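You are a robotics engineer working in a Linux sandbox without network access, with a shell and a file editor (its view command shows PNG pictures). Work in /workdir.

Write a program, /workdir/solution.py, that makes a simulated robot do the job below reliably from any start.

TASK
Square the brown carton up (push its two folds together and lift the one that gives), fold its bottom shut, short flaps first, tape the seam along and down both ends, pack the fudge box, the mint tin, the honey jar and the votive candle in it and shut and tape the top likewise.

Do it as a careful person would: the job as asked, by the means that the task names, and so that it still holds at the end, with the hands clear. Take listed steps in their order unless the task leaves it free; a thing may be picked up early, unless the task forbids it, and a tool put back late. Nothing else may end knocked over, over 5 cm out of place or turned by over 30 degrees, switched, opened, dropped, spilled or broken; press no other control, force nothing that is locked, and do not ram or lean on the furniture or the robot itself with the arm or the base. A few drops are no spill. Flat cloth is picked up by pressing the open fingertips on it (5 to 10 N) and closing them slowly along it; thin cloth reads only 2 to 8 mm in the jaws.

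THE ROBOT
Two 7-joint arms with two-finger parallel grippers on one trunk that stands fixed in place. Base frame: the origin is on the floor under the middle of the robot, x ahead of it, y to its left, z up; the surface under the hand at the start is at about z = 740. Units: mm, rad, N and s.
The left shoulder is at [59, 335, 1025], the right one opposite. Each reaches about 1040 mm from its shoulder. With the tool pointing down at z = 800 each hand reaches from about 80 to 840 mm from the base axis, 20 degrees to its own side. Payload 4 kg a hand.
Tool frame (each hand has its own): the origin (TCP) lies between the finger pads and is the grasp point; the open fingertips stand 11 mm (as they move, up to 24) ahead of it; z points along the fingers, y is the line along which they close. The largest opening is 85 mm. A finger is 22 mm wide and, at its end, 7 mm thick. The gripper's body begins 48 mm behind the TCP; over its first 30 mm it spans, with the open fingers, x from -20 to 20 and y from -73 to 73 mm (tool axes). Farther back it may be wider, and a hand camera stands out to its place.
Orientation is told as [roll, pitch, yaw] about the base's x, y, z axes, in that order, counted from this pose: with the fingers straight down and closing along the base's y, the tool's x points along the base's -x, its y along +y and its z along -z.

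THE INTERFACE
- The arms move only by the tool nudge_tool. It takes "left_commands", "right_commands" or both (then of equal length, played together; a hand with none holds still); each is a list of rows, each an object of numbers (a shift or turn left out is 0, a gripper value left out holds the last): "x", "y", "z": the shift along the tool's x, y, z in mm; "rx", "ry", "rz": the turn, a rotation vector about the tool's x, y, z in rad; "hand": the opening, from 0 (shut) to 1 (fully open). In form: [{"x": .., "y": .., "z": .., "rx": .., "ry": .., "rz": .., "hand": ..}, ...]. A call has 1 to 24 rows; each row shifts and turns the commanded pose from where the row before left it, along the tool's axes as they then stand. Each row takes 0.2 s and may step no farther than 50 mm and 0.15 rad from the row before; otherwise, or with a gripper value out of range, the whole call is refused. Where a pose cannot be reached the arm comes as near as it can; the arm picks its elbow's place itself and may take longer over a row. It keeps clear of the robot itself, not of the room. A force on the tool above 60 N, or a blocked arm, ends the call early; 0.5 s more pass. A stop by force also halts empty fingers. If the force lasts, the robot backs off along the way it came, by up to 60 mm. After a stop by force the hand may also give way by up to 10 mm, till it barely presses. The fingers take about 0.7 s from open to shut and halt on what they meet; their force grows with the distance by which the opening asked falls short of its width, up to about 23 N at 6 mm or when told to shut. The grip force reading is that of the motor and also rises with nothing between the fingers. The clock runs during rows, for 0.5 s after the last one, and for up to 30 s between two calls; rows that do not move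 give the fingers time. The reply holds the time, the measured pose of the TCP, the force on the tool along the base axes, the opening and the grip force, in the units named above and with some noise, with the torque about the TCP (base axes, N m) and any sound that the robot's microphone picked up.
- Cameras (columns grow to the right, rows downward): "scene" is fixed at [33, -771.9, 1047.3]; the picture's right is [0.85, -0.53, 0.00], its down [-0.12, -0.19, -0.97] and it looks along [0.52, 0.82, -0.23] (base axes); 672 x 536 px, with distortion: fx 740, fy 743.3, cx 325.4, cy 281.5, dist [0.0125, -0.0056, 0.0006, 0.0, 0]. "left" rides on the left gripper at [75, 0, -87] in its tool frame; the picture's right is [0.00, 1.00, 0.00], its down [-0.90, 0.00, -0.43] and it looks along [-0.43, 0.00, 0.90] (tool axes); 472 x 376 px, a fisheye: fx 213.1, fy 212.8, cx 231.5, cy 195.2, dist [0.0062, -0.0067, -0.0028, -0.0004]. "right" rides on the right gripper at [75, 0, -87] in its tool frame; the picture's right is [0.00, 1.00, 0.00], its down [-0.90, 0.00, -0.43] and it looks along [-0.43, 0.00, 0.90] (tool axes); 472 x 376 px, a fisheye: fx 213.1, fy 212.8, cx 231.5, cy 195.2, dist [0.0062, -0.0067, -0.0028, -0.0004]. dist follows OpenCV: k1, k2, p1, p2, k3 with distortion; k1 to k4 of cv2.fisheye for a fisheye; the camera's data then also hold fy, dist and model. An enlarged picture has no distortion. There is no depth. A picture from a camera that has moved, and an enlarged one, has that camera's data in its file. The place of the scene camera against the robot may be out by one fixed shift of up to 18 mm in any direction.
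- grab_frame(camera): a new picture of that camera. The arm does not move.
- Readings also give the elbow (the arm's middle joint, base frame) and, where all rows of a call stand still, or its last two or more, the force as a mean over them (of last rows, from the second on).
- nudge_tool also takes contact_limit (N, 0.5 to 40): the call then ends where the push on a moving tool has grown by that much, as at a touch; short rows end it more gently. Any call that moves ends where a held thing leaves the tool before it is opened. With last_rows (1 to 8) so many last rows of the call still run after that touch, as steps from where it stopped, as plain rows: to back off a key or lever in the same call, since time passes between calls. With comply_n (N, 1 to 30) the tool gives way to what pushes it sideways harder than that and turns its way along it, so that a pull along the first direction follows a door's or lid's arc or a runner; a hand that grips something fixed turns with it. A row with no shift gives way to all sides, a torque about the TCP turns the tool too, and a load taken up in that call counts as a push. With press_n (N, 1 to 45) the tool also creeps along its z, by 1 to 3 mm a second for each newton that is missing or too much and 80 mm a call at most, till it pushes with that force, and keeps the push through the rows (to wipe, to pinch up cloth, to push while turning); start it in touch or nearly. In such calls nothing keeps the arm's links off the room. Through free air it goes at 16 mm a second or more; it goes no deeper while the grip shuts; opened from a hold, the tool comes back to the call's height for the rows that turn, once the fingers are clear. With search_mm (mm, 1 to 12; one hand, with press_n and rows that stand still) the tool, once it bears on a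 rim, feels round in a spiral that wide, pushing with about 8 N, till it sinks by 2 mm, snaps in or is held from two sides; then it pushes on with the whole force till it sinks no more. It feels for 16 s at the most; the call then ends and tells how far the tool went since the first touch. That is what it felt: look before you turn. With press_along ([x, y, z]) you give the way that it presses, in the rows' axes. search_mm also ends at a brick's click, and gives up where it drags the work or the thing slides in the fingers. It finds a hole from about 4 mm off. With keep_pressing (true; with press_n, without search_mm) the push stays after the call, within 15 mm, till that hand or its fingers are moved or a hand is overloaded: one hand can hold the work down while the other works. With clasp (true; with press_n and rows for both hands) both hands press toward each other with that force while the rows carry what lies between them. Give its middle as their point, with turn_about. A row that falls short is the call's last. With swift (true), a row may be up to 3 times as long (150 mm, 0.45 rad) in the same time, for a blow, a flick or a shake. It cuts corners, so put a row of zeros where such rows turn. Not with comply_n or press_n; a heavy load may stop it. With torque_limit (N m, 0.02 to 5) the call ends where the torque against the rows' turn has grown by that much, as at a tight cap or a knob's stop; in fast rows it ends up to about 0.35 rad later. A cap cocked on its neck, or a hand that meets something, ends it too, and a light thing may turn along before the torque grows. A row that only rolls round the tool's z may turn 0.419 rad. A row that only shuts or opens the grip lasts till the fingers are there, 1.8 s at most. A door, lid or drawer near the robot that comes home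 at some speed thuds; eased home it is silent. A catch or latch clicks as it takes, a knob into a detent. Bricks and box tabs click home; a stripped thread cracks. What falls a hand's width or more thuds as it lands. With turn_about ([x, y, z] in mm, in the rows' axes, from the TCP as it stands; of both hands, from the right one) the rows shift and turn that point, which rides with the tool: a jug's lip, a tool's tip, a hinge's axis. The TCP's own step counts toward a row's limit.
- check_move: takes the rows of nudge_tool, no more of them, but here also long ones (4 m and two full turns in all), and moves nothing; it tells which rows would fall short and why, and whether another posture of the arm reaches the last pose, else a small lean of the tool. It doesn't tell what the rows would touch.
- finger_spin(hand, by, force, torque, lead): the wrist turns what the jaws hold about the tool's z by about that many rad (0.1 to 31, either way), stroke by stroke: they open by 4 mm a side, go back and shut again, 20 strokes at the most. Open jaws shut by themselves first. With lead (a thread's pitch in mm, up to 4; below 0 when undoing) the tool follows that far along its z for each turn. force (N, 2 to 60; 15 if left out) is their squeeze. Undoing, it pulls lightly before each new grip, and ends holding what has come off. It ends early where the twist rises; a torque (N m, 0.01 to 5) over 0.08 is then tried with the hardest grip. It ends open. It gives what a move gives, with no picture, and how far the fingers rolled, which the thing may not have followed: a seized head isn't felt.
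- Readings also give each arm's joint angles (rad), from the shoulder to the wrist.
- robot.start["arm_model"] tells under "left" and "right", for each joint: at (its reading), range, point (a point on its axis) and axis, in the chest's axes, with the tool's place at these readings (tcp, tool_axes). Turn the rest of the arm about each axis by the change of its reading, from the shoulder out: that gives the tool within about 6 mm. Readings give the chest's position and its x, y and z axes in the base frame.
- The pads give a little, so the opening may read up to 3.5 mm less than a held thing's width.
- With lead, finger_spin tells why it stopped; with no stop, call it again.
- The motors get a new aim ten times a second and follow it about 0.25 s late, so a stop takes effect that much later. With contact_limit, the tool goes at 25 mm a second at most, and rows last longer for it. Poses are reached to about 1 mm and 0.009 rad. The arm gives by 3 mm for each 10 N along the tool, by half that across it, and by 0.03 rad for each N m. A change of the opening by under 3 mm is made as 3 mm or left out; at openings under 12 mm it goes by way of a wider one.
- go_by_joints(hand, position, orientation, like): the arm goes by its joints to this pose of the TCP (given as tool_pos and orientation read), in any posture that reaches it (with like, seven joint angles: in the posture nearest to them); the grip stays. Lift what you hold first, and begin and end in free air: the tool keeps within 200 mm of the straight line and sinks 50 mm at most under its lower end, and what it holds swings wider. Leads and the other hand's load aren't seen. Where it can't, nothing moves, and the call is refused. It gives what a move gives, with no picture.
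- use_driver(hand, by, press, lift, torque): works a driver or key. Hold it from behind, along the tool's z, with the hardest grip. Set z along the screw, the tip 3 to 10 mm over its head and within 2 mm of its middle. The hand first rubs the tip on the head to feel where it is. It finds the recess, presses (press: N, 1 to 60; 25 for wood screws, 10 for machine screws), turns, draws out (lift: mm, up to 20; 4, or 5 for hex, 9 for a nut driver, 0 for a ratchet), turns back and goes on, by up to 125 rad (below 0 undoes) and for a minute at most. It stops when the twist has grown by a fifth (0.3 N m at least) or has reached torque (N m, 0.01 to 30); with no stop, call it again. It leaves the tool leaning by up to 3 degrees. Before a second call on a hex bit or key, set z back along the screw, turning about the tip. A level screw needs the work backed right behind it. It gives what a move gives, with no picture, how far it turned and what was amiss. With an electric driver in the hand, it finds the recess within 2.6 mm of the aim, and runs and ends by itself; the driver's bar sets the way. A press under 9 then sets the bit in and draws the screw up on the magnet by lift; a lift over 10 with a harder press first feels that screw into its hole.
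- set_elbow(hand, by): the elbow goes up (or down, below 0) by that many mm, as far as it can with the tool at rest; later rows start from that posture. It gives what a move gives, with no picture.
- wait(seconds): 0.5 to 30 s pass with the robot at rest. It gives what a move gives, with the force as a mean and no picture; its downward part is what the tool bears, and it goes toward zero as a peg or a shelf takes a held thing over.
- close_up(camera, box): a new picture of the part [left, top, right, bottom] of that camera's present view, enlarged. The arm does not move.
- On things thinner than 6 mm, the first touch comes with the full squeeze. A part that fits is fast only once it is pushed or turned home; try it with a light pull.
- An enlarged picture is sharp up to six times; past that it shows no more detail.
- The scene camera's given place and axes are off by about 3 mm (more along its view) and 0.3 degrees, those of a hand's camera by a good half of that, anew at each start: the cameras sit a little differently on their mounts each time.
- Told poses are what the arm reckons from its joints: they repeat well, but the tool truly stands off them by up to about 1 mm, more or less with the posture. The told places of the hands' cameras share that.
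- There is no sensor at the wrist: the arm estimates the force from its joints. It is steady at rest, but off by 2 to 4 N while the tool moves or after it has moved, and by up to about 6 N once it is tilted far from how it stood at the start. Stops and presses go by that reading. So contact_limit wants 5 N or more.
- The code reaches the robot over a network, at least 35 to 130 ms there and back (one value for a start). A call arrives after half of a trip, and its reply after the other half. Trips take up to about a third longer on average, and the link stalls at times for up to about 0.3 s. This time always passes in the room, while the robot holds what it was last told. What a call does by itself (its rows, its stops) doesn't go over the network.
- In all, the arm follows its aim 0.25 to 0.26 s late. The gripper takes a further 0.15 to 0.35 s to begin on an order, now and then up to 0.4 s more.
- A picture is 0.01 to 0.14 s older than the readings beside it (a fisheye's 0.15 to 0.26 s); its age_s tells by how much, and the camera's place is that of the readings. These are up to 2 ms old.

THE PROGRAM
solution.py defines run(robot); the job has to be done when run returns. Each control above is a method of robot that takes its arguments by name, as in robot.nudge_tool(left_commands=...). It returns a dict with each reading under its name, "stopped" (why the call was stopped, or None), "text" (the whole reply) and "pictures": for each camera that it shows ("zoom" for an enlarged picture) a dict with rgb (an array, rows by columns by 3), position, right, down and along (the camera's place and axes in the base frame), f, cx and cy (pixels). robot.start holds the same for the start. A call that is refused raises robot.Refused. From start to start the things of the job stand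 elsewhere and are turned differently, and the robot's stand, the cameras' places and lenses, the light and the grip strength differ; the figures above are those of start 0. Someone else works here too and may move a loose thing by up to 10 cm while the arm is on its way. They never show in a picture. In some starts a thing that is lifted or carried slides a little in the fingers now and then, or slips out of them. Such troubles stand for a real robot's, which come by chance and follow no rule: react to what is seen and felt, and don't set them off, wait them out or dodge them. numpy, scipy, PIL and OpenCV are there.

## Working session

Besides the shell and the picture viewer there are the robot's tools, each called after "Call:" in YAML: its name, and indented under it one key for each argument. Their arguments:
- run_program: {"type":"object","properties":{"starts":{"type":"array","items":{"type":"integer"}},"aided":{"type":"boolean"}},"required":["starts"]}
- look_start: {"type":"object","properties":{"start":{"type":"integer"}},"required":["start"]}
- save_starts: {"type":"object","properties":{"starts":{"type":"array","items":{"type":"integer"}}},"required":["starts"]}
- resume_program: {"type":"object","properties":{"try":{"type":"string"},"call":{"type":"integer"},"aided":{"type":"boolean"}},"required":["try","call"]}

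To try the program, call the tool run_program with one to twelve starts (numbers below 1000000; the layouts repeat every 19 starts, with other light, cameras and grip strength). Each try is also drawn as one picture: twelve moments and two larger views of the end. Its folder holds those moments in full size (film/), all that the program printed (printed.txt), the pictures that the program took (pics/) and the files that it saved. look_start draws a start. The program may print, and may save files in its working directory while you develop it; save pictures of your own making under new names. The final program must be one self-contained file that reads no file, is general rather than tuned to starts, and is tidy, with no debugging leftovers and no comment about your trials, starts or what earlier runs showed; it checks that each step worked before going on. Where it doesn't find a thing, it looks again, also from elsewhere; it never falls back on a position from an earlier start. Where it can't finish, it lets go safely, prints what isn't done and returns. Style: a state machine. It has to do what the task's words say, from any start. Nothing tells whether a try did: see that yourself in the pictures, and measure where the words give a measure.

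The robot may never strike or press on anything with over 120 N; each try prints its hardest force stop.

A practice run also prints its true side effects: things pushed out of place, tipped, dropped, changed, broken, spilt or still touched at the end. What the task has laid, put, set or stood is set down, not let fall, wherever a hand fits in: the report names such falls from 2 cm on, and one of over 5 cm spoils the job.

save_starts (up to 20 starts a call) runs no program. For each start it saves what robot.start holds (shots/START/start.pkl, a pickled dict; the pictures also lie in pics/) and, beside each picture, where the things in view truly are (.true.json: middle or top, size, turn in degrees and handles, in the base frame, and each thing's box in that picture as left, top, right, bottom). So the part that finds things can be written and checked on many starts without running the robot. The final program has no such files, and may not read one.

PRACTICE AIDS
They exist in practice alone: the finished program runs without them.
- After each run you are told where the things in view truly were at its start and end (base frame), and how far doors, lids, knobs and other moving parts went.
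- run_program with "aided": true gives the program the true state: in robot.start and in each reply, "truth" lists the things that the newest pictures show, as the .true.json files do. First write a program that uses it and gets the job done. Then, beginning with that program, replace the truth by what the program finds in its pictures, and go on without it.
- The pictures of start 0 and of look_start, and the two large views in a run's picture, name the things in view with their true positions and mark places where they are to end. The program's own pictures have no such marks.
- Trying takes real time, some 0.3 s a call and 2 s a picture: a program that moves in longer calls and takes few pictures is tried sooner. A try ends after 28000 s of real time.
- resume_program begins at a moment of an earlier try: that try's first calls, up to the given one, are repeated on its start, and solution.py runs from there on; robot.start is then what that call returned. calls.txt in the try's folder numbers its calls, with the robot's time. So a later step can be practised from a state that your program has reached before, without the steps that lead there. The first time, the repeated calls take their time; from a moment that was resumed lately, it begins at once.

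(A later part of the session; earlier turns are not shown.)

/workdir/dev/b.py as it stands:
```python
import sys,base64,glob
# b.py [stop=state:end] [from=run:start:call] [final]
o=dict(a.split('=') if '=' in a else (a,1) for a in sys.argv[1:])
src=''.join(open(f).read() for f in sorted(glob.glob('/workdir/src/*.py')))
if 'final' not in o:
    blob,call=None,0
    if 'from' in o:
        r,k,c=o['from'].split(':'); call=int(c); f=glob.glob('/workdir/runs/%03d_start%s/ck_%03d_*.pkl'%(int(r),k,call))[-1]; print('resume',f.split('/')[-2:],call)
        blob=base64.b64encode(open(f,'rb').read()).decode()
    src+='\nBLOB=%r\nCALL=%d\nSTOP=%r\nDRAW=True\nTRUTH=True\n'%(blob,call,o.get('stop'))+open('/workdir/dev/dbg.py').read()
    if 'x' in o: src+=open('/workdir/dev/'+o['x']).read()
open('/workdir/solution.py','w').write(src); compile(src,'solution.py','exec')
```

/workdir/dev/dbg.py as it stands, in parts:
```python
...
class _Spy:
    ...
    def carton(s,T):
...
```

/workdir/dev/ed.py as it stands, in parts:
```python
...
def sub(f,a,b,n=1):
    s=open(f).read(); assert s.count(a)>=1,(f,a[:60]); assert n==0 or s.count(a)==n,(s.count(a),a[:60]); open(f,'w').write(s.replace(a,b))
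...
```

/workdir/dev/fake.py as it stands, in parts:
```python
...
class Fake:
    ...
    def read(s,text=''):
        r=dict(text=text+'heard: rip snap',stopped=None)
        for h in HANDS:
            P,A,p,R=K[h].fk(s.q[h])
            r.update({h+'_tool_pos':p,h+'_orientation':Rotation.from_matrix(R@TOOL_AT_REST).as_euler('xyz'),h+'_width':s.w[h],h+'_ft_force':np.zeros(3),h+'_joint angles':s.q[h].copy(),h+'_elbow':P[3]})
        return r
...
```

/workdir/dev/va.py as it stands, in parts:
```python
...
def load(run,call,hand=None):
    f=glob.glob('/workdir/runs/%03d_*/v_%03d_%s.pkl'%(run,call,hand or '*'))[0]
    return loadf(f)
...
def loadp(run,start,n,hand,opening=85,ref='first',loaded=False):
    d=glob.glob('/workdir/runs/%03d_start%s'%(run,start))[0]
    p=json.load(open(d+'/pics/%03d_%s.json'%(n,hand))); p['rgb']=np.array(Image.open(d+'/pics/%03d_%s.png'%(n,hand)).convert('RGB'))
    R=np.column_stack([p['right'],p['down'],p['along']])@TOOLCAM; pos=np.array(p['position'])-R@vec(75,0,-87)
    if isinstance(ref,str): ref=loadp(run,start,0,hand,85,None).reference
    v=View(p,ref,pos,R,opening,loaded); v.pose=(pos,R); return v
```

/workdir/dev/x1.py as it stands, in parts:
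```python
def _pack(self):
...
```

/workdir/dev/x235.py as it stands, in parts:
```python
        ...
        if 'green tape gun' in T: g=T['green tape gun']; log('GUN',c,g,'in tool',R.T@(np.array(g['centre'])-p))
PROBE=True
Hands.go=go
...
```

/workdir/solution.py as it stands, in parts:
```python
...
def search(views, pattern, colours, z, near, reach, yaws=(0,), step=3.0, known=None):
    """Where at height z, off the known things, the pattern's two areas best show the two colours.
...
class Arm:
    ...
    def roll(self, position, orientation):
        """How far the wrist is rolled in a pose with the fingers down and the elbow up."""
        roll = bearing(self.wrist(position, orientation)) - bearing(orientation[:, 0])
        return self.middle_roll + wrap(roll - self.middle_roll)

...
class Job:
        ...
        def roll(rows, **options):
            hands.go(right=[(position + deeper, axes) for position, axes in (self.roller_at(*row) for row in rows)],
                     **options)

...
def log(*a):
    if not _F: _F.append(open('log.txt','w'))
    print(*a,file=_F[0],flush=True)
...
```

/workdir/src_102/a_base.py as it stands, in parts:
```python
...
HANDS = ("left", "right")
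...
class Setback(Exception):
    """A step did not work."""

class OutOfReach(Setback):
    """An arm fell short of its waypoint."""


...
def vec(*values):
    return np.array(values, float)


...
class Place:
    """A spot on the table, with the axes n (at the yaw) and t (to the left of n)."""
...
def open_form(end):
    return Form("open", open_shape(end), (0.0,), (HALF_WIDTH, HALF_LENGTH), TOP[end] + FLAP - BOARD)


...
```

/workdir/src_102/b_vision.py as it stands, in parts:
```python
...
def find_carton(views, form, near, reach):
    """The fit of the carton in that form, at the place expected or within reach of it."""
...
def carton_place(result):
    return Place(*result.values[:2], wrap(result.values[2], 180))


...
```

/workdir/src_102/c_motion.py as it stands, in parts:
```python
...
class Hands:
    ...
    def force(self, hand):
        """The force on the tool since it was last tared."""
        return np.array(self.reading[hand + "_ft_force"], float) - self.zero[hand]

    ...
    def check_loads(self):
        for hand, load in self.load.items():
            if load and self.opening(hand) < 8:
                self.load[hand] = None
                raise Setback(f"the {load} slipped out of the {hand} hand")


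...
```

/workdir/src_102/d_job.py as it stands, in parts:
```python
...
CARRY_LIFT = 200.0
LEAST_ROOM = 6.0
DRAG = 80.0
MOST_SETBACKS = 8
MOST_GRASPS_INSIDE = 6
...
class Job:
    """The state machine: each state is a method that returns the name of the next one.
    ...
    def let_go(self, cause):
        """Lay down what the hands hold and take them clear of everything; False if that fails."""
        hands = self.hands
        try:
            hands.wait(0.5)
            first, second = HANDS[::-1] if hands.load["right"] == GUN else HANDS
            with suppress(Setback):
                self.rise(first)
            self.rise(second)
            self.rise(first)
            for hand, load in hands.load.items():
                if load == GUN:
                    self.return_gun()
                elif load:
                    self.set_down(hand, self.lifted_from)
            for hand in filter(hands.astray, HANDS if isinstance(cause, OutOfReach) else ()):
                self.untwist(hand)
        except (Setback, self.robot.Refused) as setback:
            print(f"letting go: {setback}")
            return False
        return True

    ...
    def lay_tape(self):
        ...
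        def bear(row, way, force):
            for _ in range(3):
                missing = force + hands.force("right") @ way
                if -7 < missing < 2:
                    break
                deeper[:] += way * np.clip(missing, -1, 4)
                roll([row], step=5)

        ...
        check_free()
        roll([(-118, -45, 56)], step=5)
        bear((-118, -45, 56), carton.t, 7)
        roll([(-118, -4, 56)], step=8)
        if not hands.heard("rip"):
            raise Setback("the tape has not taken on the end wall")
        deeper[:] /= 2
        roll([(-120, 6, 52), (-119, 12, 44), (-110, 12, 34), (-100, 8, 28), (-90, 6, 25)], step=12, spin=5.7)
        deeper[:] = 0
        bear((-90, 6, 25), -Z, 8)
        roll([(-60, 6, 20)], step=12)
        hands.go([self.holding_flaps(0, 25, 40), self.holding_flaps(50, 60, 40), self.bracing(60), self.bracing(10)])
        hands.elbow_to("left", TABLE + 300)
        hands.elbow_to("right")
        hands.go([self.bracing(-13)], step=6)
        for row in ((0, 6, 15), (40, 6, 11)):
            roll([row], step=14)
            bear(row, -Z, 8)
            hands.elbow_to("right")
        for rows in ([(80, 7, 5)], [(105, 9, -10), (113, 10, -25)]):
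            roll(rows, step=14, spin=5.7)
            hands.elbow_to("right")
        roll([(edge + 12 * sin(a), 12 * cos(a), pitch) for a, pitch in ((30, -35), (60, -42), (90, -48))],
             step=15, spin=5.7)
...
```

View /workdir/pics/m.png

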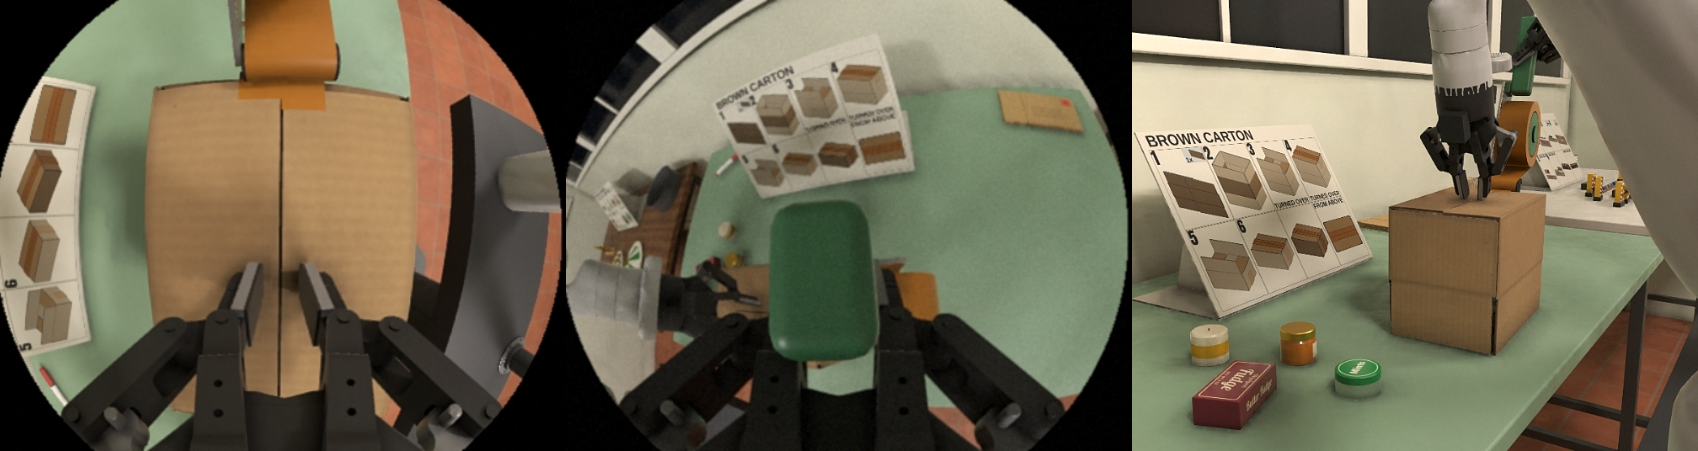

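```bash
cd /workdir/runs; python3 - <<'E'
import glob,re,numpy as np
out=[]
for d in sorted(glob.glob('0[6-9]*_start*')):
    try: L=open(d+'/log.txt').read().split('\n'); S=open(d+'/solution.py').read().split('\n')
    except: continue
    ln=[i+1 for i,s in enumerate(S) if 'roll([(-120, 6, 52), (-119, 12, 44), (-110, 12, 34)' in s]
    if not ln: continue
    for i,l in enumerate(L):
        if 'lay_tape:%d '%ln[0] in l:
            m=re.search(r'R F\[(\S+) (\S+) (\S+)\] e\[(\S+) (\S+) (\S+)\] g(\d+)',l)
            nb=sum('lay_tape:%d '%(ln[0]+2) in x for x in L[i:i+10])
            if m: out.append((d,*map(float,m.groups()),nb))
A=np.array([o[1:] for o in out]); print(len(A))
from collections import Counter
print('Fy',sorted(Counter(A[:,1]).items())); print('Fz',sorted(Counter(A[:,2]).items())); print('ey',sorted(Counter(A[:,4]).items()));print('nb',sorted(Counter(A[:,7]).items()))
for o in out:
    if o[2]<-4 or o[3]>9: print(o)
E
```

```text
255
Fy [(np.float64(-4.0), 8), (np.float64(-3.0), 21), (np.float64(-2.0), 62), (np.float64(-1.0), 66), (np.float64(0.0), 65), (np.float64(1.0), 22), (np.float64(2.0), 8), (np.float64(3.0), 1), (np.float64(4.0), 1), (np.float64(5.0), 1)]
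Fz [(np.float64(-12.0), 1), (np.float64(-2.0), 1), (np.float64(-1.0), 12), (np.float64(0.0), 24), (np.float64(1.0), 29), (np.float64(2.0), 27), (np.float64(3.0), 36), (np.float64(4.0), 37), (np.float64(5.0), 29), (np.float64(6.0), 26), (np.float64(7.0), 17), (np.float64(8.0), 9), (np.float64(9.0), 4), (np.float64(10.0), 2), (np.float64(12.0), 1)]
ey [(np.float64(-2.0), 5), (np.float64(-1.0), 45), (np.float64(0.0), 139), (np.float64(1.0), 63), (np.float64(2.0), 2), (np.float64(6.0), 1)]
nb [(np.float64(0.0), 59), (np.float64(1.0), 148), (np.float64(2.0), 47), (np.float64(3.0), 1)]
('064_start62', -1.0, -1.0, 10.0, -1.0, 1.0, 2.0, 22.0, 0)
('067_start70', -0.0, -0.0, 10.0, 0.0, 1.0, 1.0, 22.0, 0)
('076_start107', -0.0, -0.0, 12.0, -2.0, -0.0, 3.0, 22.0, 0)
```

```bash
cd /workdir/dev; grep -n "^class Setback" -A8 ../src/a_base.py ../src/c_motion.py; cat > e104.py <<'E'
exec(open('ed.py').read())
sub(D,'''        deeper[:] = 0
        bear((-90, 6, 25), -Z, 8)
''','''        deeper[:] = 0
        for height in (20, 26, 32):
            if hands.force("right") @ carton.t > -CAUGHT:
                break
            print(f"tape ({self.end}): the roller has caught on the edge and is lifted over it")
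            roll([(-116, 10, 28), (-116, height, 28), (-104, height, 28), (-94, 12, 25), (-90, 6, 25)], step=8)
        bear((-90, 6, 25), -Z, 8)
''')
sub(D,'''LEAST_ROOM = 6.0
''','''LEAST_ROOM = 6.0
CAUGHT = 9.0
''')
sub(D,'''            print(f"letting go: {setback}")
            return False
''','''            print(f"letting go: {setback}")
            return isinstance(setback, Slip) and self.let_go(setback)
''')
sub(C,'raise Setback(f"the {load} slipped out','raise Slip(f"the {load} slipped out')
for f in (A,C):
    s=open(f).read()
    if 'class OutOfReach' in s:
        sub(f,'class OutOfReach(Setback):','''class Slip(Setback):
    """A hand has lost its load."""


class OutOfReach(Setback):''')
E
python3 e104.py; diff -r ../src ../src_102; sed -i 's/^PROBE=True/PROBE=False/' x235.py; python3 b.py from=98:197:80 x=x235.py stop=turn_over:bottom
```

```text
../src/a_base.py:90:class Setback(Exception):
../src/a_base.py-91-    """A step did not work."""
../src/a_base.py-92-
../src/a_base.py-93-
../src/a_base.py-94-class OutOfReach(Setback):
../src/a_base.py-95-    """An arm fell short of its waypoint."""
../src/a_base.py-96-
../src/a_base.py-97-
../src/a_base.py-98-# ---------------------------------------------------------------- geometry
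diff -r ../src/a_base.py ../src_102/a_base.py
94,97d93
< class Slip(Setback):
<     """A hand has lost its load."""
< 
< 
diff -r ../src/c_motion.py ../src_102/c_motion.py
239c239
<                 raise Slip(f"the {load} slipped out of the {hand} hand")
---
>                 raise Setback(f"the {load} slipped out of the {hand} hand")
diff -r ../src/d_job.py ../src_102/d_job.py
8d7
< CAUGHT = 9.0
70c69
<             return isinstance(setback, Slip) and self.let_go(setback)
---
>             return False
718,722d716
<         for height in (20, 26, 32):
<             if hands.force("right") @ carton.t > -CAUGHT:
<                 break
<             print(f"tape ({self.end}): the roller has caught on the edge and is lifted over it")
<             roll([(-116, 10, 28), (-116, height, 28), (-104, height, 28), (-94, 12, 25), (-90, 6, 25)], step=8)
resume ['098_start197', 'ck_080_tape.pkl'] 80
```

Call:
resume_program:
  try: "102_start235"
  call: 110
  aided: true

```text
start 235: the program ran to its end; ended at 317 s after 45 calls; force stops 0; side effects: none; picture: runs/104_start235/film.png
truly, at the start (base frame, mm): brown carton middle [502.0, -146.0, 742.0], turned -113.0 degrees; fudge box middle [540.0, 170.0, 755.0], turned 110.0 degrees; brown carton inside top [461.0, -129.0, 818.0], turned -113.0 degrees; mint tin middle [455.0, 71.0, 752.0], turned -73.0 degrees; honey jar middle [565.0, 45.0, 761.0], turned 3.0 degrees; votive candle middle [656.0, 103.0, 759.0], turned 38.0 degrees; brown carton back wall middle [444.0, -284.0, 751.0], turned to 178.0 degrees (shut 90.0, open 0.0); brown carton back top flap middle [525.0, -319.0, 751.0], turned to 0.0 degrees (shut 90.0, open 0.0); brown carton back bottom flap middle [362.0, -249.0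, 751.0], turned to 0.0 degrees (shut 90.0, open 0.0); brown carton right bottom flap middle [352.0, -283.0, 744.0], turned to -0.0 degrees (shut 90.0, open 0.0); brown carton front top flap middle [584.0, -181.0, 742.0], turned to 0.0 degrees (shut 90.0, open 0.0); brown carton left wall middle [516.0, -114.0, 748.0], turned to 2.0 degrees (shut 90.0, open 0.0); brown carton front bottom flap middle [421.0, -111.0, 742.0], turned to 0.0 degrees (shut 90.0, open 0.0); brown carton left top flap middle [594.0, -147.0, 748.0], turned to 0.0 degrees (shut 90.0, open 0.0); brown carton left bottom flap middle [438.0, -81.0, 748.0], turned to 0.0 degrees (shut 90.0, open 0.0); leaflet middle [854.0, -205.0, 873.0], turned -88.0 degrees
truly, at the end (base frame, mm): brown carton middle [371.0, -202.0, 866.0], turned -85.0 degrees; fudge box middle [540.0, 170.0, 755.0], turned 110.0 degrees; brown carton inside top [447.0, -196.0, 911.0], turned -85.0 degrees; mint tin middle [455.0, 71.0, 752.0], turned -73.0 degrees; honey jar middle [565.0, 45.0, 761.0], turned 3.0 degrees; votive candle middle [656.0, 103.0, 759.0], turned 38.0 degrees; brown carton right wall middle [457.0, -311.0, 866.0], turned to 87.5 degrees (shut 90.0, open 0.0); brown carton right bottom flap middle [455.0, -273.0, 913.0], turned to 91.0 degrees (shut 90.0, open 0.0); brown carton left wall middle [438.0, -88.0, 866.0], turned to 87.5 degrees (shut 90.0, open 0.0); brown carton left bottom flap middle [440.0, -126.0, 911.0], turned to 94.0 degrees (shut 90.0, open 0.0); brown carton right top flap middle [457.0, -311.0, 782.0], turned to 0.0 degrees (shut 90.0, open 0.0); brown carton front bottom flap middle [409.0, -199.0, 917.0], turned to 90.4 degrees (shut 90.0, open 0.0); brown carton left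 top flap middle [438.0, -88.0, 782.0], turned to 0.0 degrees (shut 90.0, open 0.0); brown carton back bottom flap middle [486.0, -199.0, 917.0], turned to 90.3 degrees (shut 90.0, open 0.0); brown carton back wall middle [524.0, -196.0, 866.0], turned to 92.5 degrees (shut 90.0, open 0.0); brown carton front top flap middle [371.0, -202.0, 778.0], turned to 0.3 degrees (shut 90.0, open 0.0)
truly, parts that move: brown carton back wall turns from 90 (shut) to 0 (open) degrees: 178 at the start, 92.5 to 178 on the way, 92.5 at the end; brown carton back top flap turns from 90 (shut) to 0 (open) degrees: 0 at the start, 0 to 2.1 on the way, 2 at the end; brown carton back bottom flap turns from 90 (shut) to 0 (open) degrees: 0 at the start, 0 to 90.4 on the way, 90.3 at the end; brown carton right bottom flap turns from 90 (shut) to 0 (open) degrees: -0 at the start, -0 to 91 on the way, 91 at the end; brown carton front top flap turns from 90 (shut) to 0 (open) degrees: 0 at the start, 0 to 0.8 on the way, 0.3 at the end; brown carton left wall turns from 90 (shut) to 0 (open) degrees: 2 at the start, 2 to 87.5 on the way, 87.5 at the end; brown carton front bottom flap turns from 90 (shut) to 0 (open) degrees: 0 at the start, 0 to 90.4 on the way, 90.4 at the end; brown carton left top flap turns from 90 (shut) to 0 (open) degrees: 0 at the start, 0 to 0 on the way, 0 at the end
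tape (bottom): the roller has caught on the edge and is lifted over it
Not done: turn the carton over, pack the fudge box, pack the mint tin, pack the honey jar, pack the votive candle, fold the top shut, tape the top
```

```bash
cd /workdir; cat runs/104_start235/log.txt | sed 's/q\[[^]]*\]//g; s/E\[[^]]*\]//g' | grep -v "out of reach" | cut -c1-130 | sed -n '22,100p'; ls runs/104_start235/pics | grep png; cd dev; python3 - <<'E'
import cv2,glob,numpy as np
F=sorted(glob.glob('../runs/104_start235/pics/*.png'))[-3:]; print(F)
cv2.imwrite('../pics/m.png',np.hstack([cv2.resize(cv2.imread(f),(566,451)) for f in F]))
E
```

```text
chest axes: [[1.0, 0.0, 0.0005], [0.0, 1.0, 0.0001], [-0.0005, -0.0001, 1.0]]
heard: rip
aim [ 467.6 -414.1 1116.8] pose [ 463.1 -427.2 1125.6]
    HELD green tape gun [-59.1  16.7  62.6] tilt 90
 #111 t228 lay_tape:1713  R F[-1 -2 10] e[-5 -0 2] g22   C(447 -200 866) y5 t90 bb=90 fb=90 lb=94 rb=91 rw=87 
    TXT heard: rip
 #112 t230 lay_tape:1715  R F[-1 -2 12] e[-5 -0 3] g22   C(447 -200 866) y5 t90 bb=90 fb=90 lb=94 rb=91 rw=87 
    TXT heard: rip
 #113 t233 lay_tape:1716  L F[-1 -2 2] e[-1 -0 -4] g0   C(446 -200 866) y5 t90 bb=90 fb=90 lb=94 rb=91 rw=87
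 #114 t236 lay_tape:1717  L F[1 -2 0] e[-2 -0 -4] g0   C(446 -200 866) y5 t90 bb=90 fb=90 lb=94 rb=91 rw=87
 #115 t237 lay_tape:1718  R F[-1 -1 12] e[-5 -0 2] g22   C(446 -200 866) y5 t90 bb=90 fb=90 lb=94 rb=91 rw=87 
 #116 t238 lay_tape:1719  L F[0 -2 22] e[-1 1 11] g0   C(447 -200 866) y5 t90 bb=90 fb=90 lb=94 rb=91 rw=87
 #117 t240 lay_tape:1721  R F[-1 -2 12] e[-4 -1 3] g22   C(448 -200 866) y5 t90 bb=90 fb=90 lb=94 rb=91 rw=87 
    TXT heard: rip, rip
 #118 t242 lay_tape:1723  R F[-0 -2 8] e[-5 0 3] g22   C(448 -200 866) y5 t90 bb=90 fb=90 lb=94 rb=91 rw=87 
 #119 t243 lay_tape:1723  R F[-0 -1 8] e[-5 0 3] g22   C(448 -200 866) y5 t90 bb=90 fb=90 lb=94 rb=91 rw=87 
 #120 t244 lay_tape:1721  R F[-1 -2 9] e[-4 1 3] g22   C(448 -200 866) y5 t90 bb=90 fb=90 lb=94 rb=91 rw=87 
    TXT heard: rip
 #121 t246 lay_tape:1723  R F[-1 -3 11] e[-5 1 3] g22   C(448 -200 866) y5 t90 bb=90 fb=90 lb=94 rb=91 rw=87 
 #122 t247 lay_tape:1725  R F[-1 -2 12] e[-4 1 4] g22   C(448 -200 866) y5 t90 bb=90 fb=90 lb=94 rb=91 rw=87 
    TXT heard: rip
 #123 t249 lay_tape:1726  R F[-0 -2 11] e[-4 2 4] g22   C(448 -200 866) y5 t90 bb=90 fb=90 lb=94 rb=91 rw=87 
 #124 t250 lay_tape:1726  R F[-0 -2 11] e[-4 2 4] g22   C(448 -200 866) y5 t90 bb=90 fb=90 lb=94 rb=91 rw=87 
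 #125 t253 lay_tape:1725  R F[-1 -1 10] e[-5 -0 2] g22   C(448 -200 866) y5 t90 bb=90 fb=90 lb=94 rb=91 rw=87 
    TXT heard: rip
 #126 t256 lay_tape:1726  R F[-2 -1 11] e[-5 1 1] g22   C(448 -200 866) y5 t90 bb=90 fb=90 lb=94 rb=91 rw=87 
 #127 t256 lay_tape:1726  R F[-2 -1 10] e[-5 1 1] g22   C(448 -200 866) y5 t90 bb=90 fb=90 lb=94 rb=91 rw=87 
 #128 t259 lay_tape:1727  R F[-2 -0 3] e[-3 1 -2] g22   C(448 -200 866) y5 t90 bb=90 fb=90 lb=94 rb=91 rw=87
    HELD green tape gun [-61.8  13.   60.6] tilt 91
 #129 t261 lay_tape:1731  R F[-1 5 -0] e[-5 4 -2] g24   C(448 -200 866) y5 t90 bb=90 fb=90 lb=94 rb=91 rw=87 
    TXT heard: rip
 #130 t262 lay_tape:1734  R F[-1 5 -0] e[-4 4 -1] g24   C(448 -200 866) y5 t90 bb=90 fb=90 lb=94 rb=91 rw=87
 #131 t265 lay_tape:1735  R F[1 2 0] e[-4 1 -2] g23   C(448 -200 866) y5 t90 bb=90 fb=90 lb=94 rb=91 rw=87
 #132 t267 lay_tape:1736  R F[0 2 -1] e[-2 1 -1] g23   C(448 -200 866) y5 t90 bb=90 fb=90 lb=94 rb=91 rw=87
    HELD green tape gun [-60.6  16.7  61.7] tilt 89
 #133 t270 lay_tape:1737  R F[0 -0 -2] e[-5 -0 -1] g22   C(448 -200 866) y5 t90 bb=90 fb=90 lb=94 rb=91 rw=87 
    TXT heard: snap
 #134 t271 lay_tape:1738  L F[1 -1 -0] e[-1 1 -3] g0   C(448 -200 866) y5 t90 bb=90 fb=90 lb=94 rb=91 rw=87
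 #135 t273 carry_gun:1607  R F[0 1 -0] e[-5 0 -1] g22   C(448 -200 866) y5 t90 bb=90 fb=90 lb=94 rb=91 rw=87
 #136 t279 return_gun:1625  R F[1 1 -0] e[-6 -0 -1] g22   C(448 -200 866) y5 t90 bb=90 fb=90 lb=94 rb=91 rw=87
 #137 t281 return_gun:1625  R F[1 -0 -1] e[-6 -0 -1] g22   C(448 -200 866) y5 t90 bb=90 fb=90 lb=94 rb=91 rw=87
    HELD green tape gun [-73.3  17.1   8. ] tilt 0
 #138 t284 return_gun:1626  R F[2 -0 6] e[-6 1 1] g22   C(448 -200 866) y5 t90 bb=90 fb=90 lb=94 rb=91 rw=87
 #139 t287 return_gun:1628  R F[0 -0 4] e[-6 1 1] g56   C(448 -200 866) y5 t90 bb=90 fb=90 lb=94 rb=91 rw=87
 #141 t290 return_gun:1629  R F[1 1 4] e[-6 1 -1] g56   C(448 -200 866) y5 t90 bb=90 fb=90 lb=94 rb=91 rw=87
STATE check_tape bottom call 141 carton [ 447.  -201.     5.3] station [ 440. -200.    0.]
 #142 t294 look_down:1123  L F[1 -1 0] e[-0 1 -3] g85   R F[2 0 4] e[-3 1 -0] g85   C(448 -200 866) y5 t90 bb=90 fb=90 lb=94 rb=91
 #143 t297 untwist:1112  R F[0 1 3] e[-4 2 -1] g85   C(448 -200 866) y5 t90 bb=90 fb=90 lb=94 rb=91 rw=87
 #144 t299 untwist:1113  R F[1 1 3] e[-4 2 -1] g85   C(448 -200 866) y5 t90 bb=90 fb=90 lb=94 rb=91 rw=87 
 #145 t301 untwist:1113  R F[0 1 3] e[-4 2 -1] g85   C(448 -200 866) y5 t90 bb=90 fb=90 lb=94 rb=91 rw=87 
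   UNTWIST right [1.351, -0.164, 1.937, 1.62, 0.154, 1.464, 0.567]
 #146 t308 untwist:1115  R F[-0 1 4] e[0 -0 -0] g85   C(448 -200 866) y5 t90 bb=90 fb=90 lb=94 rb=91 rw=87
 #147 t311 look_down:1126  L F[-0 -1 0] e[0 1 -3] g85   R F[1 0 1] e[0 -1 0] g85   C(448 -200 866) y5 t90 bb=90 fb=90 lb=94 rb=91 
 #149 pic right C(448 -200 866) y5 t90 bb=90 fb=90 lb=94 rb=91 rw=87
   fit roof_shape [ 448.1 -196.9    4.7   84.9   84.3] s0.84 d [0.2 0.3 0.1 1.3 1.2]
 #151 pic right C(448 -200 866) y5 t90 bb=90 fb=90 lb=94 rb=91 rw=87
 #152 t316 check_tape:1768  L F[-0 2 2] e[-1 -0 1] g85   R F[-1 -0 -1] e[-0 2 1] g85   C(448 -200 866) y5 t90 bb=90 fb=90 lb=94 rb
 #154 pic left C(448 -200 866) y5 t90 bb=90 fb=90 lb=94 rb=91 rw=87
 #155 pic right C(448 -200 866) y5 t90 bb=90 fb=90 lb=94 rb=91 rw=87
   taped 1.00
   taped 1.00
   taped 1.00
STATE turn_over bottom call 155 carton [ 448.1 -196.9    4.7] station [ 440. -200.    0.]
183_right.png
185_right.png
188_left.png
189_right.png
['../runs/104_start235/pics/185_right.png', '../runs/104_start235/pics/188_left.png', '../runs/104_start235/pics/189_right.png']
```

View /workdir/pics/m.png

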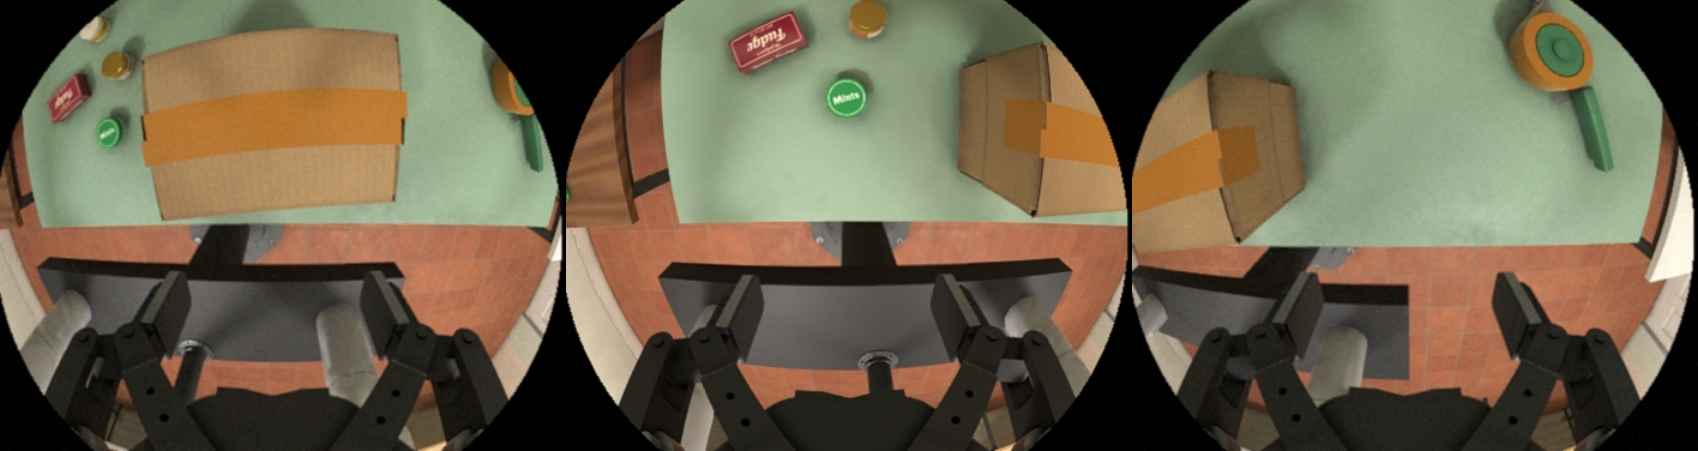

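```bash
cd /workdir/dev; grep -n "def find_inside" -A22 ../src/b_vision.py; grep -n "bare tin" ../src/a_base.py; python3 - <<'E'
import glob,json,cv2,numpy as np
rows=[]
for r in ('071_start79','078_start109','078_start110','083_start133','083_start139','095_start155'):
    d='../runs/'+r
    P=[(f[:-5],json.load(open(f))['position']) for f in sorted(glob.glob(d+'/pics/*_[lr]*.json'))]
    F=[f for f,p in P if abs(p[2]-1127.5)<3]
    print(r,[f.split('/')[-1] for f in F][-9:])
    a=cv2.imread(F[-1]+'.png')[10:200,110:354].copy(); cv2.putText(a,r,(4,16),0,.5,(0,255,255),1); rows.append(a)
cv2.imwrite('../pics/m.png',np.vstack([np.hstack(rows[:3]),np.hstack(rows[3:])]))
E
```

```text
347:def find_inside(view, good, carton):
348-    """The middle and the long way of the good's colour over the carton's floor, or None if it is not there."""
349-    grid = carton.world(slab(range(-70, 71, 2), range(-104, 105, 2), (FLOOR + good.height,))).reshape(71, -1, 3)
350-    colours = colours_of(good) + FLANKS.get(good.name, [])
351-    shares = np.max([view.sample(colour, grid) for colour in colours], axis=0) * view.sample("seen", grid)
352-    patches = cv2.blur(shares, (15, 15), borderType=cv2.BORDER_CONSTANT)
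353-    if patches.max() < 0.2:
354-        return None
355-    peak = grid[np.unravel_index(patches.argmax(), patches.shape)]
356-    near = np.linalg.norm(grid - peak, axis=-1) < (good.length or good.width)
357-    points = grid[near & (shares > 0.5 * patches.max())][:, :2].astype(np.float32)
358-    return Place(*points.mean(axis=0), bearing(np.linalg.eigh(np.cov(points.T))[1][:, 1]))
359-
360-
361-def taped_share(view, carton, alongs, heights):
362-    """At how many of these places the seam's middle is yellower than the card to both sides."""
363-    def yellow(ns):
364-        points = carton.world(slab(ns, alongs, heights)).reshape(len(ns), -1, 3)
365-        return view.sample("yellow", points).mean(axis=0)
366-    card = np.minimum(yellow((-50, -45, -40)), yellow((40, 45, 50)))
367-    return float(np.mean(np.minimum(yellow((-12, -8, -4)), yellow((4, 8, 12))) > card + 0.17))
368-
58:UNDERSIDES = {"mint tin": "bare tin"}
59:FLANKS = {"honey jar": ["honey", "bare tin"], "votive candle": ["bare tin"]}
83:    "bare tin": ((0.11, -0.22), (0.20, -0.05), 0.14, (-0.5, 1.0)),
071_start79 ['244_left', '253_left', '314_left', '323_left', '341_left', '350_left', '367_left', '376_left', '379_right']
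078_start109 ['229_left', '238_left', '276_left', '285_left', '302_left', '311_left', '347_left', '356_left', '359_right']
078_start110 ['222_left', '231_left', '274_left', '283_left', '301_left', '309_left', '327_left', '336_left', '339_right']
083_start133 ['266_left', '275_left', '318_left', '327_left', '362_left', '371_left', '388_left', '397_left', '400_right']
083_start139 ['209_right', '218_right', '262_right', '271_right', '289_left', '297_left', '315_left', '324_left', '327_right']
095_start155 ['209_right', '227_left', '236_left', '353_left', '362_left', '479_left', '487_left', '579_left', '587_left']
```

View /workdir/pics/m.png

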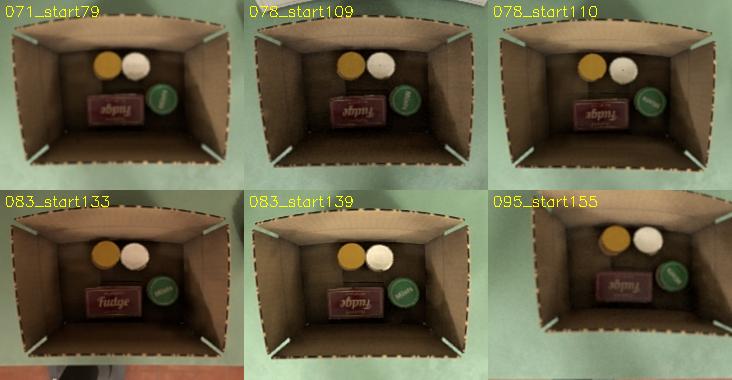

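```bash
cd /workdir/dev; ls ../runs/098_start197/ck_*pack.pkl; python3 - <<'E'
import glob,pickle
exec(open('va.py').read())
f=sorted(glob.glob('../runs/098_start197/ck_*_pack.pkl'))[1]; print(f,pickle.load(open(f,'rb')))
T={h:loadp(101,216,0,h,85,None).reference.tolist() for h in HANDS}
r=find_carton([loadp(101,216,337,'right',85)],open_form('top'),Place(445,-199),100); c=carton_place(r); print(c.values,r.support)
open('x216.py','w').write('''
FF=[True]
_pack3=Job.pack
def _p3(self):
    if FF[0]:
        FF[0]=False; self.hands.table={h:vec(*v) for h,v in %r.items()}; self.carton=Place(*%r); self.goods['mint tin']=Place(427,-16)
    return _pack3(self)
Job.pack=_p3
CALL=290
'''%(T,tuple(map(float,c.values))))
open('ck.txt','w').write(f.split('ck_')[1][:3])
E
python3 b.py from=98:197:$(cat ck.txt) x=x216.py stop=fold_short:top
```

```text
../runs/098_start197/ck_175_pack.pkl
../runs/098_start197/ck_202_pack.pkl
../runs/098_start197/ck_211_pack.pkl
../runs/098_start197/ck_254_pack.pkl
../runs/098_start197/ck_279_pack.pkl
../runs/098_start197/ck_306_pack.pkl
../runs/098_start197/ck_315_pack.pkl
../runs/098_start197/ck_342_pack.pkl
../runs/098_start197/ck_351_pack.pkl
../runs/098_start197/ck_378_pack.pkl
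../runs/098_start197/ck_387_pack.pkl
../runs/098_start197/ck_420_pack.pkl
../runs/098_start197/ck_430_pack.pkl
../runs/098_start197/ck_457_pack.pkl
../runs/098_start197/ck_466_pack.pkl
../runs/098_start197/ck_493_pack.pkl
../runs/098_start197/ck_502_pack.pkl
../runs/098_start197/ck_535_pack.pkl
../runs/098_start197/ck_545_pack.pkl
../runs/098_start197/ck_572_pack.pkl
../runs/098_start197/ck_202_pack.pkl {'end': 'top', 'done': ['square the carton up', 'fold the bottom shut', 'tape the bottom', 'turn the carton over'], 'resume': 'pack', 'carton': ('P', (444.4668221289918, -201.84911540572676, 1.0032572498807042)), 'station': ('P', (440.0, -200.0, 0.0)), 'leaflet': ('P', (756.0, -159.46040967767468, 2.0)), 'lifted_from': (array([538.8 , 169.35, 769.29]), array([[ 0.34, -0.94,  0.07],
       [-0.92, -0.35, -0.18],
       [ 0.19, -0.  , -0.98]])), 'gun': ('P', (557.6204408848472, -682.3108158917963, 28.085903816400037)), 'gun_home': None, 'gun_hang': array([-56.4 ,  18.17,  61.52,  45.46]), 'gun_rest': 'flat', 'gun_hold': (array([-70., -17.,   0.]), 42.0), 'goods': {'mint tin': ('P', (459.0752593713415, 68.84599270472896, -1.0601089272429292)), 'honey jar': ('P', (568.2098212713689, 42.641068908607764, 2.4547948054416624)), 'votive candle': ('P', (659.2937010214365, 101.06119198307631, -1.0564391622887523)), 'fudge box': ('P', (538.8013767513559, 169.34559560706828, -69.54793158326372))}, 'missed': [], 'fallen_in': [], 'side': 1, '_state': 'pack', '_hands': {'table': {'left': array([-0.19,  0.17,  5.06], dtype=float32), 'right': array([-0.13,  0.21,  5.08], dtype=float32)}, 'load': {'left': None, 'right': None}}}
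(446.82363739291515, -199.58379263741634, -0.014344316523477119) 0.9409282700421941
resume ['098_start197', 'ck_202_pack.pkl'] 202
```

```bash
cd /workdir/dev; sed -i "s/self.goods\['mint tin'\]=Place(427,-16)/self.goods['mint tin']=Place(427,-16); self.lifted_from=None; self.goods.pop('fudge box'); self.tick('pack the fudge box')/" x216.py; cat x216.py; python3 b.py from=98:197:202 x=x216.py stop=fold_short:top
```

```text
FF=[True]
_pack3=Job.pack
def _p3(self):
    if FF[0]:
        FF[0]=False; self.hands.table={h:vec(*v) for h,v in {'left': [-0.14331960678100586, 0.22254276275634766, 5.20941686630249], 'right': [-0.1510148048400879, 0.20030879974365234, 5.119481563568115]}.items()}; self.carton=Place(*(446.82363739291515, -199.58379263741634, -0.014344316523477119)); self.goods['mint tin']=Place(427,-16); self.lifted_from=None; self.goods.pop('fudge box'); self.tick('pack the fudge box')
    return _pack3(self)
Job.pack=_p3
CALL=290
resume ['098_start197', 'ck_202_pack.pkl'] 202
```

Call:
resume_program:
  try: "101_start216"
  call: 290
  aided: true

```text
start 216: the program ran to its end; ended at 729 s after 151 calls; force stops 0; side effects: none; picture: runs/105_start216/film.png
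truly, at the start (base frame, mm): brown carton middle [502.0, -146.0, 742.0], turned -113.0 degrees; fudge box middle [540.0, 170.0, 755.0], turned 110.0 degrees; brown carton inside top [461.0, -129.0, 818.0], turned -113.0 degrees; mint tin middle [455.0, 71.0, 752.0], turned -73.0 degrees; honey jar middle [565.0, 45.0, 761.0], turned 3.0 degrees; votive candle middle [656.0, 103.0, 759.0], turned 38.0 degrees; brown carton back wall middle [444.0, -284.0, 751.0], turned to 178.0 degrees (shut 90.0, open 0.0); brown carton back top flap middle [525.0, -319.0, 751.0], turned to 0.0 degrees (shut 90.0, open 0.0); brown carton left wall middle [516.0, -114.0, 748.0], turned to 2.0 degrees (shut 90.0, open 0.0); brown carton front top flap middle [584.0, -181.0, 742.0], turned to 0.0 degrees (shut 90.0, open 0.0); brown carton back bottom flap middle [362.0, -249.0, 751.0], turned to 0.0 degrees (shut 90.0, open 0.0); brown carton left top flap middle [594.0, -147.0, 748.0], turned to 0.0 degrees (shut 90.0, open 0.0); brown carton front bottom flap middle [421.0, -111.0, 742.0], turned to 0.0 degrees (shut 90.0, open 0.0); brown carton left bottom flap middle [438.0, -81.0, 748.0], turned to 0.0 degrees (shut 90.0, open 0.0); leaflet middle [854.0, -205.0, 873.0], turned -88.0 degrees
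truly, at the end (base frame, mm): brown carton middle [530.0, -196.0, 792.0], turned -91.0 degrees; fudge box middle [418.0, -182.0, 761.0], turned 91.0 degrees; brown carton inside top [453.0, -195.0, 748.0], turned -91.0 degrees; mint tin middle [439.0, -268.0, 760.0], turned 6.0 degrees; honey jar middle [490.0, -170.0, 767.0], turned -31.0 degrees; votive candle middle [488.0, -226.0, 766.0], turned -138.0 degrees; brown carton back top flap middle [377.0, -201.0, 881.0], turned to 1.3 degrees (shut 90.0, open 0.0); brown carton left top flap middle [454.0, -87.0, 877.0], turned to -0.0 degrees (shut 90.0, open 0.0); brown carton front top flap middle [530.0, -196.0, 881.0], turned to -0.8 degrees (shut 90.0, open 0.0); brown carton right top flap middle [451.0, -310.0, 877.0], turned to 0.0 degrees (shut 90.0, open 0.0); brown carton back wall middle [376.0, -201.0, 792.0], turned to 92.6 degrees (shut 90.0, open 0.0); brown carton left wall middle [454.0, -87.0, 792.0], turned to 87.4 degrees (shut 90.0, open 0.0); brown carton right wall middle [451.0, -310.0, 792.0], turned to 87.4 degrees (shut 90.0, open 0.0); brown carton back bottom flap middle [414.0, -201.0, 742.0], turned to 90.2 degrees (shut 90.0, open 0.0); brown carton left bottom flap middle [455.0, -125.0, 746.0], turned to 89.9 degrees (shut 90.0, open 0.0); brown carton right bottom flap middle [450.0, -272.0, 746.0], turned to 89.9 degrees (shut 90.0, open 0.0)
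truly, parts that move: brown carton back wall turns from 90 (shut) to 0 (open) degrees: 178 at the start, 45 to 178 on the way, 92.6 at the end; brown carton back top flap turns from 90 (shut) to 0 (open) degrees: 0 at the start, 0 to 1.6 on the way, 1.3 at the end; brown carton left wall turns from 90 (shut) to 0 (open) degrees: 2 at the start, 2 to 135 on the way, 87.4 at the end; brown carton front top flap turns from 90 (shut) to 0 (open) degrees: 0 at the start, -0.8 to 1 on the way, -0.8 at the end; brown carton back bottom flap turns from 90 (shut) to 0 (open) degrees: 0 at the start, 0 to 90.4 on the way, 90.2 at the end; brown carton left top flap turns from 90 (shut) to 0 (open) degrees: 0 at the start, 0 to 0 on the way, -0 at the end; brown carton front bottom flap turns from 90 (shut) to 0 (open) degrees: 0 at the start, 0 to 90.4 on the way, 90.2 at the end; brown carton left bottom flap turns from 90 (shut) to 0 (open) degrees: 0 at the start, 0 to 150.7 on the way, 89.9 at the end
pack (top): the mint tin is not where it was
pack (top): the mint tin is not where it was
Not done: fold the top shut, tape the top
```

```bash
cd /workdir; cat runs/105_start216/log.txt | sed 's/q\[[^]]*\]//g; s/E\[[^]]*\]//g' | grep "STATE\|SETBACK\|fit good\|INSIDE\|ROOM\|HELD\|MOVED\|LAID" | cut -c1-130 | head -60; cd dev; python3 - <<'E'
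import glob,json,cv2,numpy as np
d='../runs/105_start216'
P=[(f[:-5],json.load(open(f))['position']) for f in sorted(glob.glob(d+'/pics/*_[lr]*.json'))]
F=[f for f,p in P if abs(p[2]-1127.5)<3][:6]; print(F)
rows=[cv2.resize(cv2.imread(f+'.png')[10:200,110:354],None,fx=1.5,fy=1.5) for f in F]; rows+=[0*rows[0]]*(6-len(rows))
cv2.imwrite('../pics/m.png',np.vstack([np.hstack(rows[:3]),np.hstack(rows[3:])]))
E
```

```text
STATE pack top call 290 carton [ 444.5 -201.8    1. ] station [ 440. -200.    0.]
   ROOM mint tin right 60 37.6 [427. -16.   0.]
   fit good_shape [409.4 -39.    3.3] s0.52 d [ 0.8  0.7 12.1]
SETBACK Setback('the mint tin is not where it was')
STATE pack top call 299 carton [ 446.8 -199.6   -0. ] station [ 440. -200.    0.]
STATE seek_good top call 299 carton [ 446.8 -199.6   -0. ] station [ 440. -200.    0.]
   fit good_shape [409.6 -38.2   4.6] s0.52 d [ 0.7  0.8 12. ]
   fit good_shape [408.3 -47.3   2.3] s0.61 d [ 0.5  0.8 11.2]
   fit good_shape [ 790.8 -395.3    0.3] s0.67 d [ 1.6  1.3 13.7]
STATE right_good top call 316 carton [ 449.4 -198.2   -0.6] station [ 440. -200.    0.]
   fit good_shape [ 793.2 -395.2   -5.7] s0.35 d [ 0.6  0.6 10.3]
STATE pack top call 331 carton [ 449.4 -198.2   -0.6] station [ 440. -200.    0.]
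   ROOM mint tin right 195 -18.0 [ 790.8 -395.3    0.3]
   fit good_shape [ 784.7 -396.2   -1.6] s0.38 d [ 1.1  1.  13.3]
SETBACK Setback('the mint tin is not where it was')
STATE pack top call 340 carton [ 449.4 -198.2   -0.6] station [ 440. -200.    0.]
STATE seek_good top call 340 carton [ 449.4 -198.2   -0.6] station [ 440. -200.    0.]
   fit good_shape [410.5 -39.3   2.5] s0.49 d [ 0.7  0.8 12.2]
   fit good_shape [408.  -47.2  -1.4] s0.62 d [ 0.5  1.  12.1]
STATE right_good top call 353 carton [ 449.7 -198.4   -0.6] station [ 440. -200.    0.]
   fit good_shape [407.7 -47.    4.8] s0.56 d [0.4 0.3 7.5]
STATE pack top call 368 carton [ 449.7 -198.4   -0.6] station [ 440. -200.    0.]
   ROOM mint tin right 120 4.9 [408.  -47.2  -1.4]
   fit good_shape [401.2 -45.1   1.5] s0.79 d [ 0.5  0.6 11.3]
   fit good_shape [398.5 -40.3   5.9] s0.66 d [ 0.6  0.7 11.8]
    HELD mint tin [ 0.2  0.  13.1] tilt 180
    LAID mint tin None [ 431. -269.  760.] yaw 6.0 tilt 180
STATE pack top call 391 carton [ 449.8 -198.2   -0.6] station [ 440. -200.    0.]
   ROOM honey jar left 315 29.8 [568.2  42.6   2.5]
   fit good_shape [568.7  42.5   0.8] s0.91 d [ 0.4  0.4 10. ]
   fit good_shape [568.9  41.9   2. ] s0.95 d [ 0.5  0.4 11.9]
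   fit good_shape [569.5  41.2   8.2] s0.89 d [ 0.7  0.6 11.1]
    HELD honey jar [-6.   0.6 14.7] tilt 0
    LAID honey jar None [ 485. -171.  768.] yaw -33.0 tilt 11
    MOVED mint tin [ 431. -269.  760.] [ 434. -268.  760.] yaw 5.0 tilt 180
STATE pack top call 416 carton [ 454.  -198.5   -1.5] station [ 440. -200.    0.]
   ROOM votive candle left 255 45.7 [659.3 101.1  -1.1]
   fit good_shape [656.2  98.9   1.4] s1.00 d [ 0.3  0.5 11.3]
   fit good_shape [656.3  98.9  -0.9] s1.00 d [ 0.4  0.5 11.6]
   fit good_shape [655.9 100.2   5.3] s1.00 d [ 0.4  0.7 11.3]
    HELD votive candle [-2.2  0.1 16.5] tilt 0
    MOVED mint tin [ 434. -268.  760.] [ 438. -268.  760.] yaw 6.0 tilt 180
    MOVED honey jar [ 485. -171.  768.] [ 489. -170.  767.] yaw -32.0 tilt 8
    LAID votive candle None [ 487. -226.  766.] yaw -138.0 tilt 8
STATE pack top call 441 carton [ 458.8 -198.7   -0.6] station [ 440. -200.    0.]
STATE fold_short top call 441 carton [ 458.8 -198.7   -0.6] station [ 440. -200.    0.]
['../runs/105_start216/pics/345_right', '../runs/105_start216/pics/347_right', '../runs/105_start216/pics/387_right', '../runs/105_start216/pics/389_right', '../runs/105_start216/pics/429_right', '../runs/105_start216/pics/438_right']
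```

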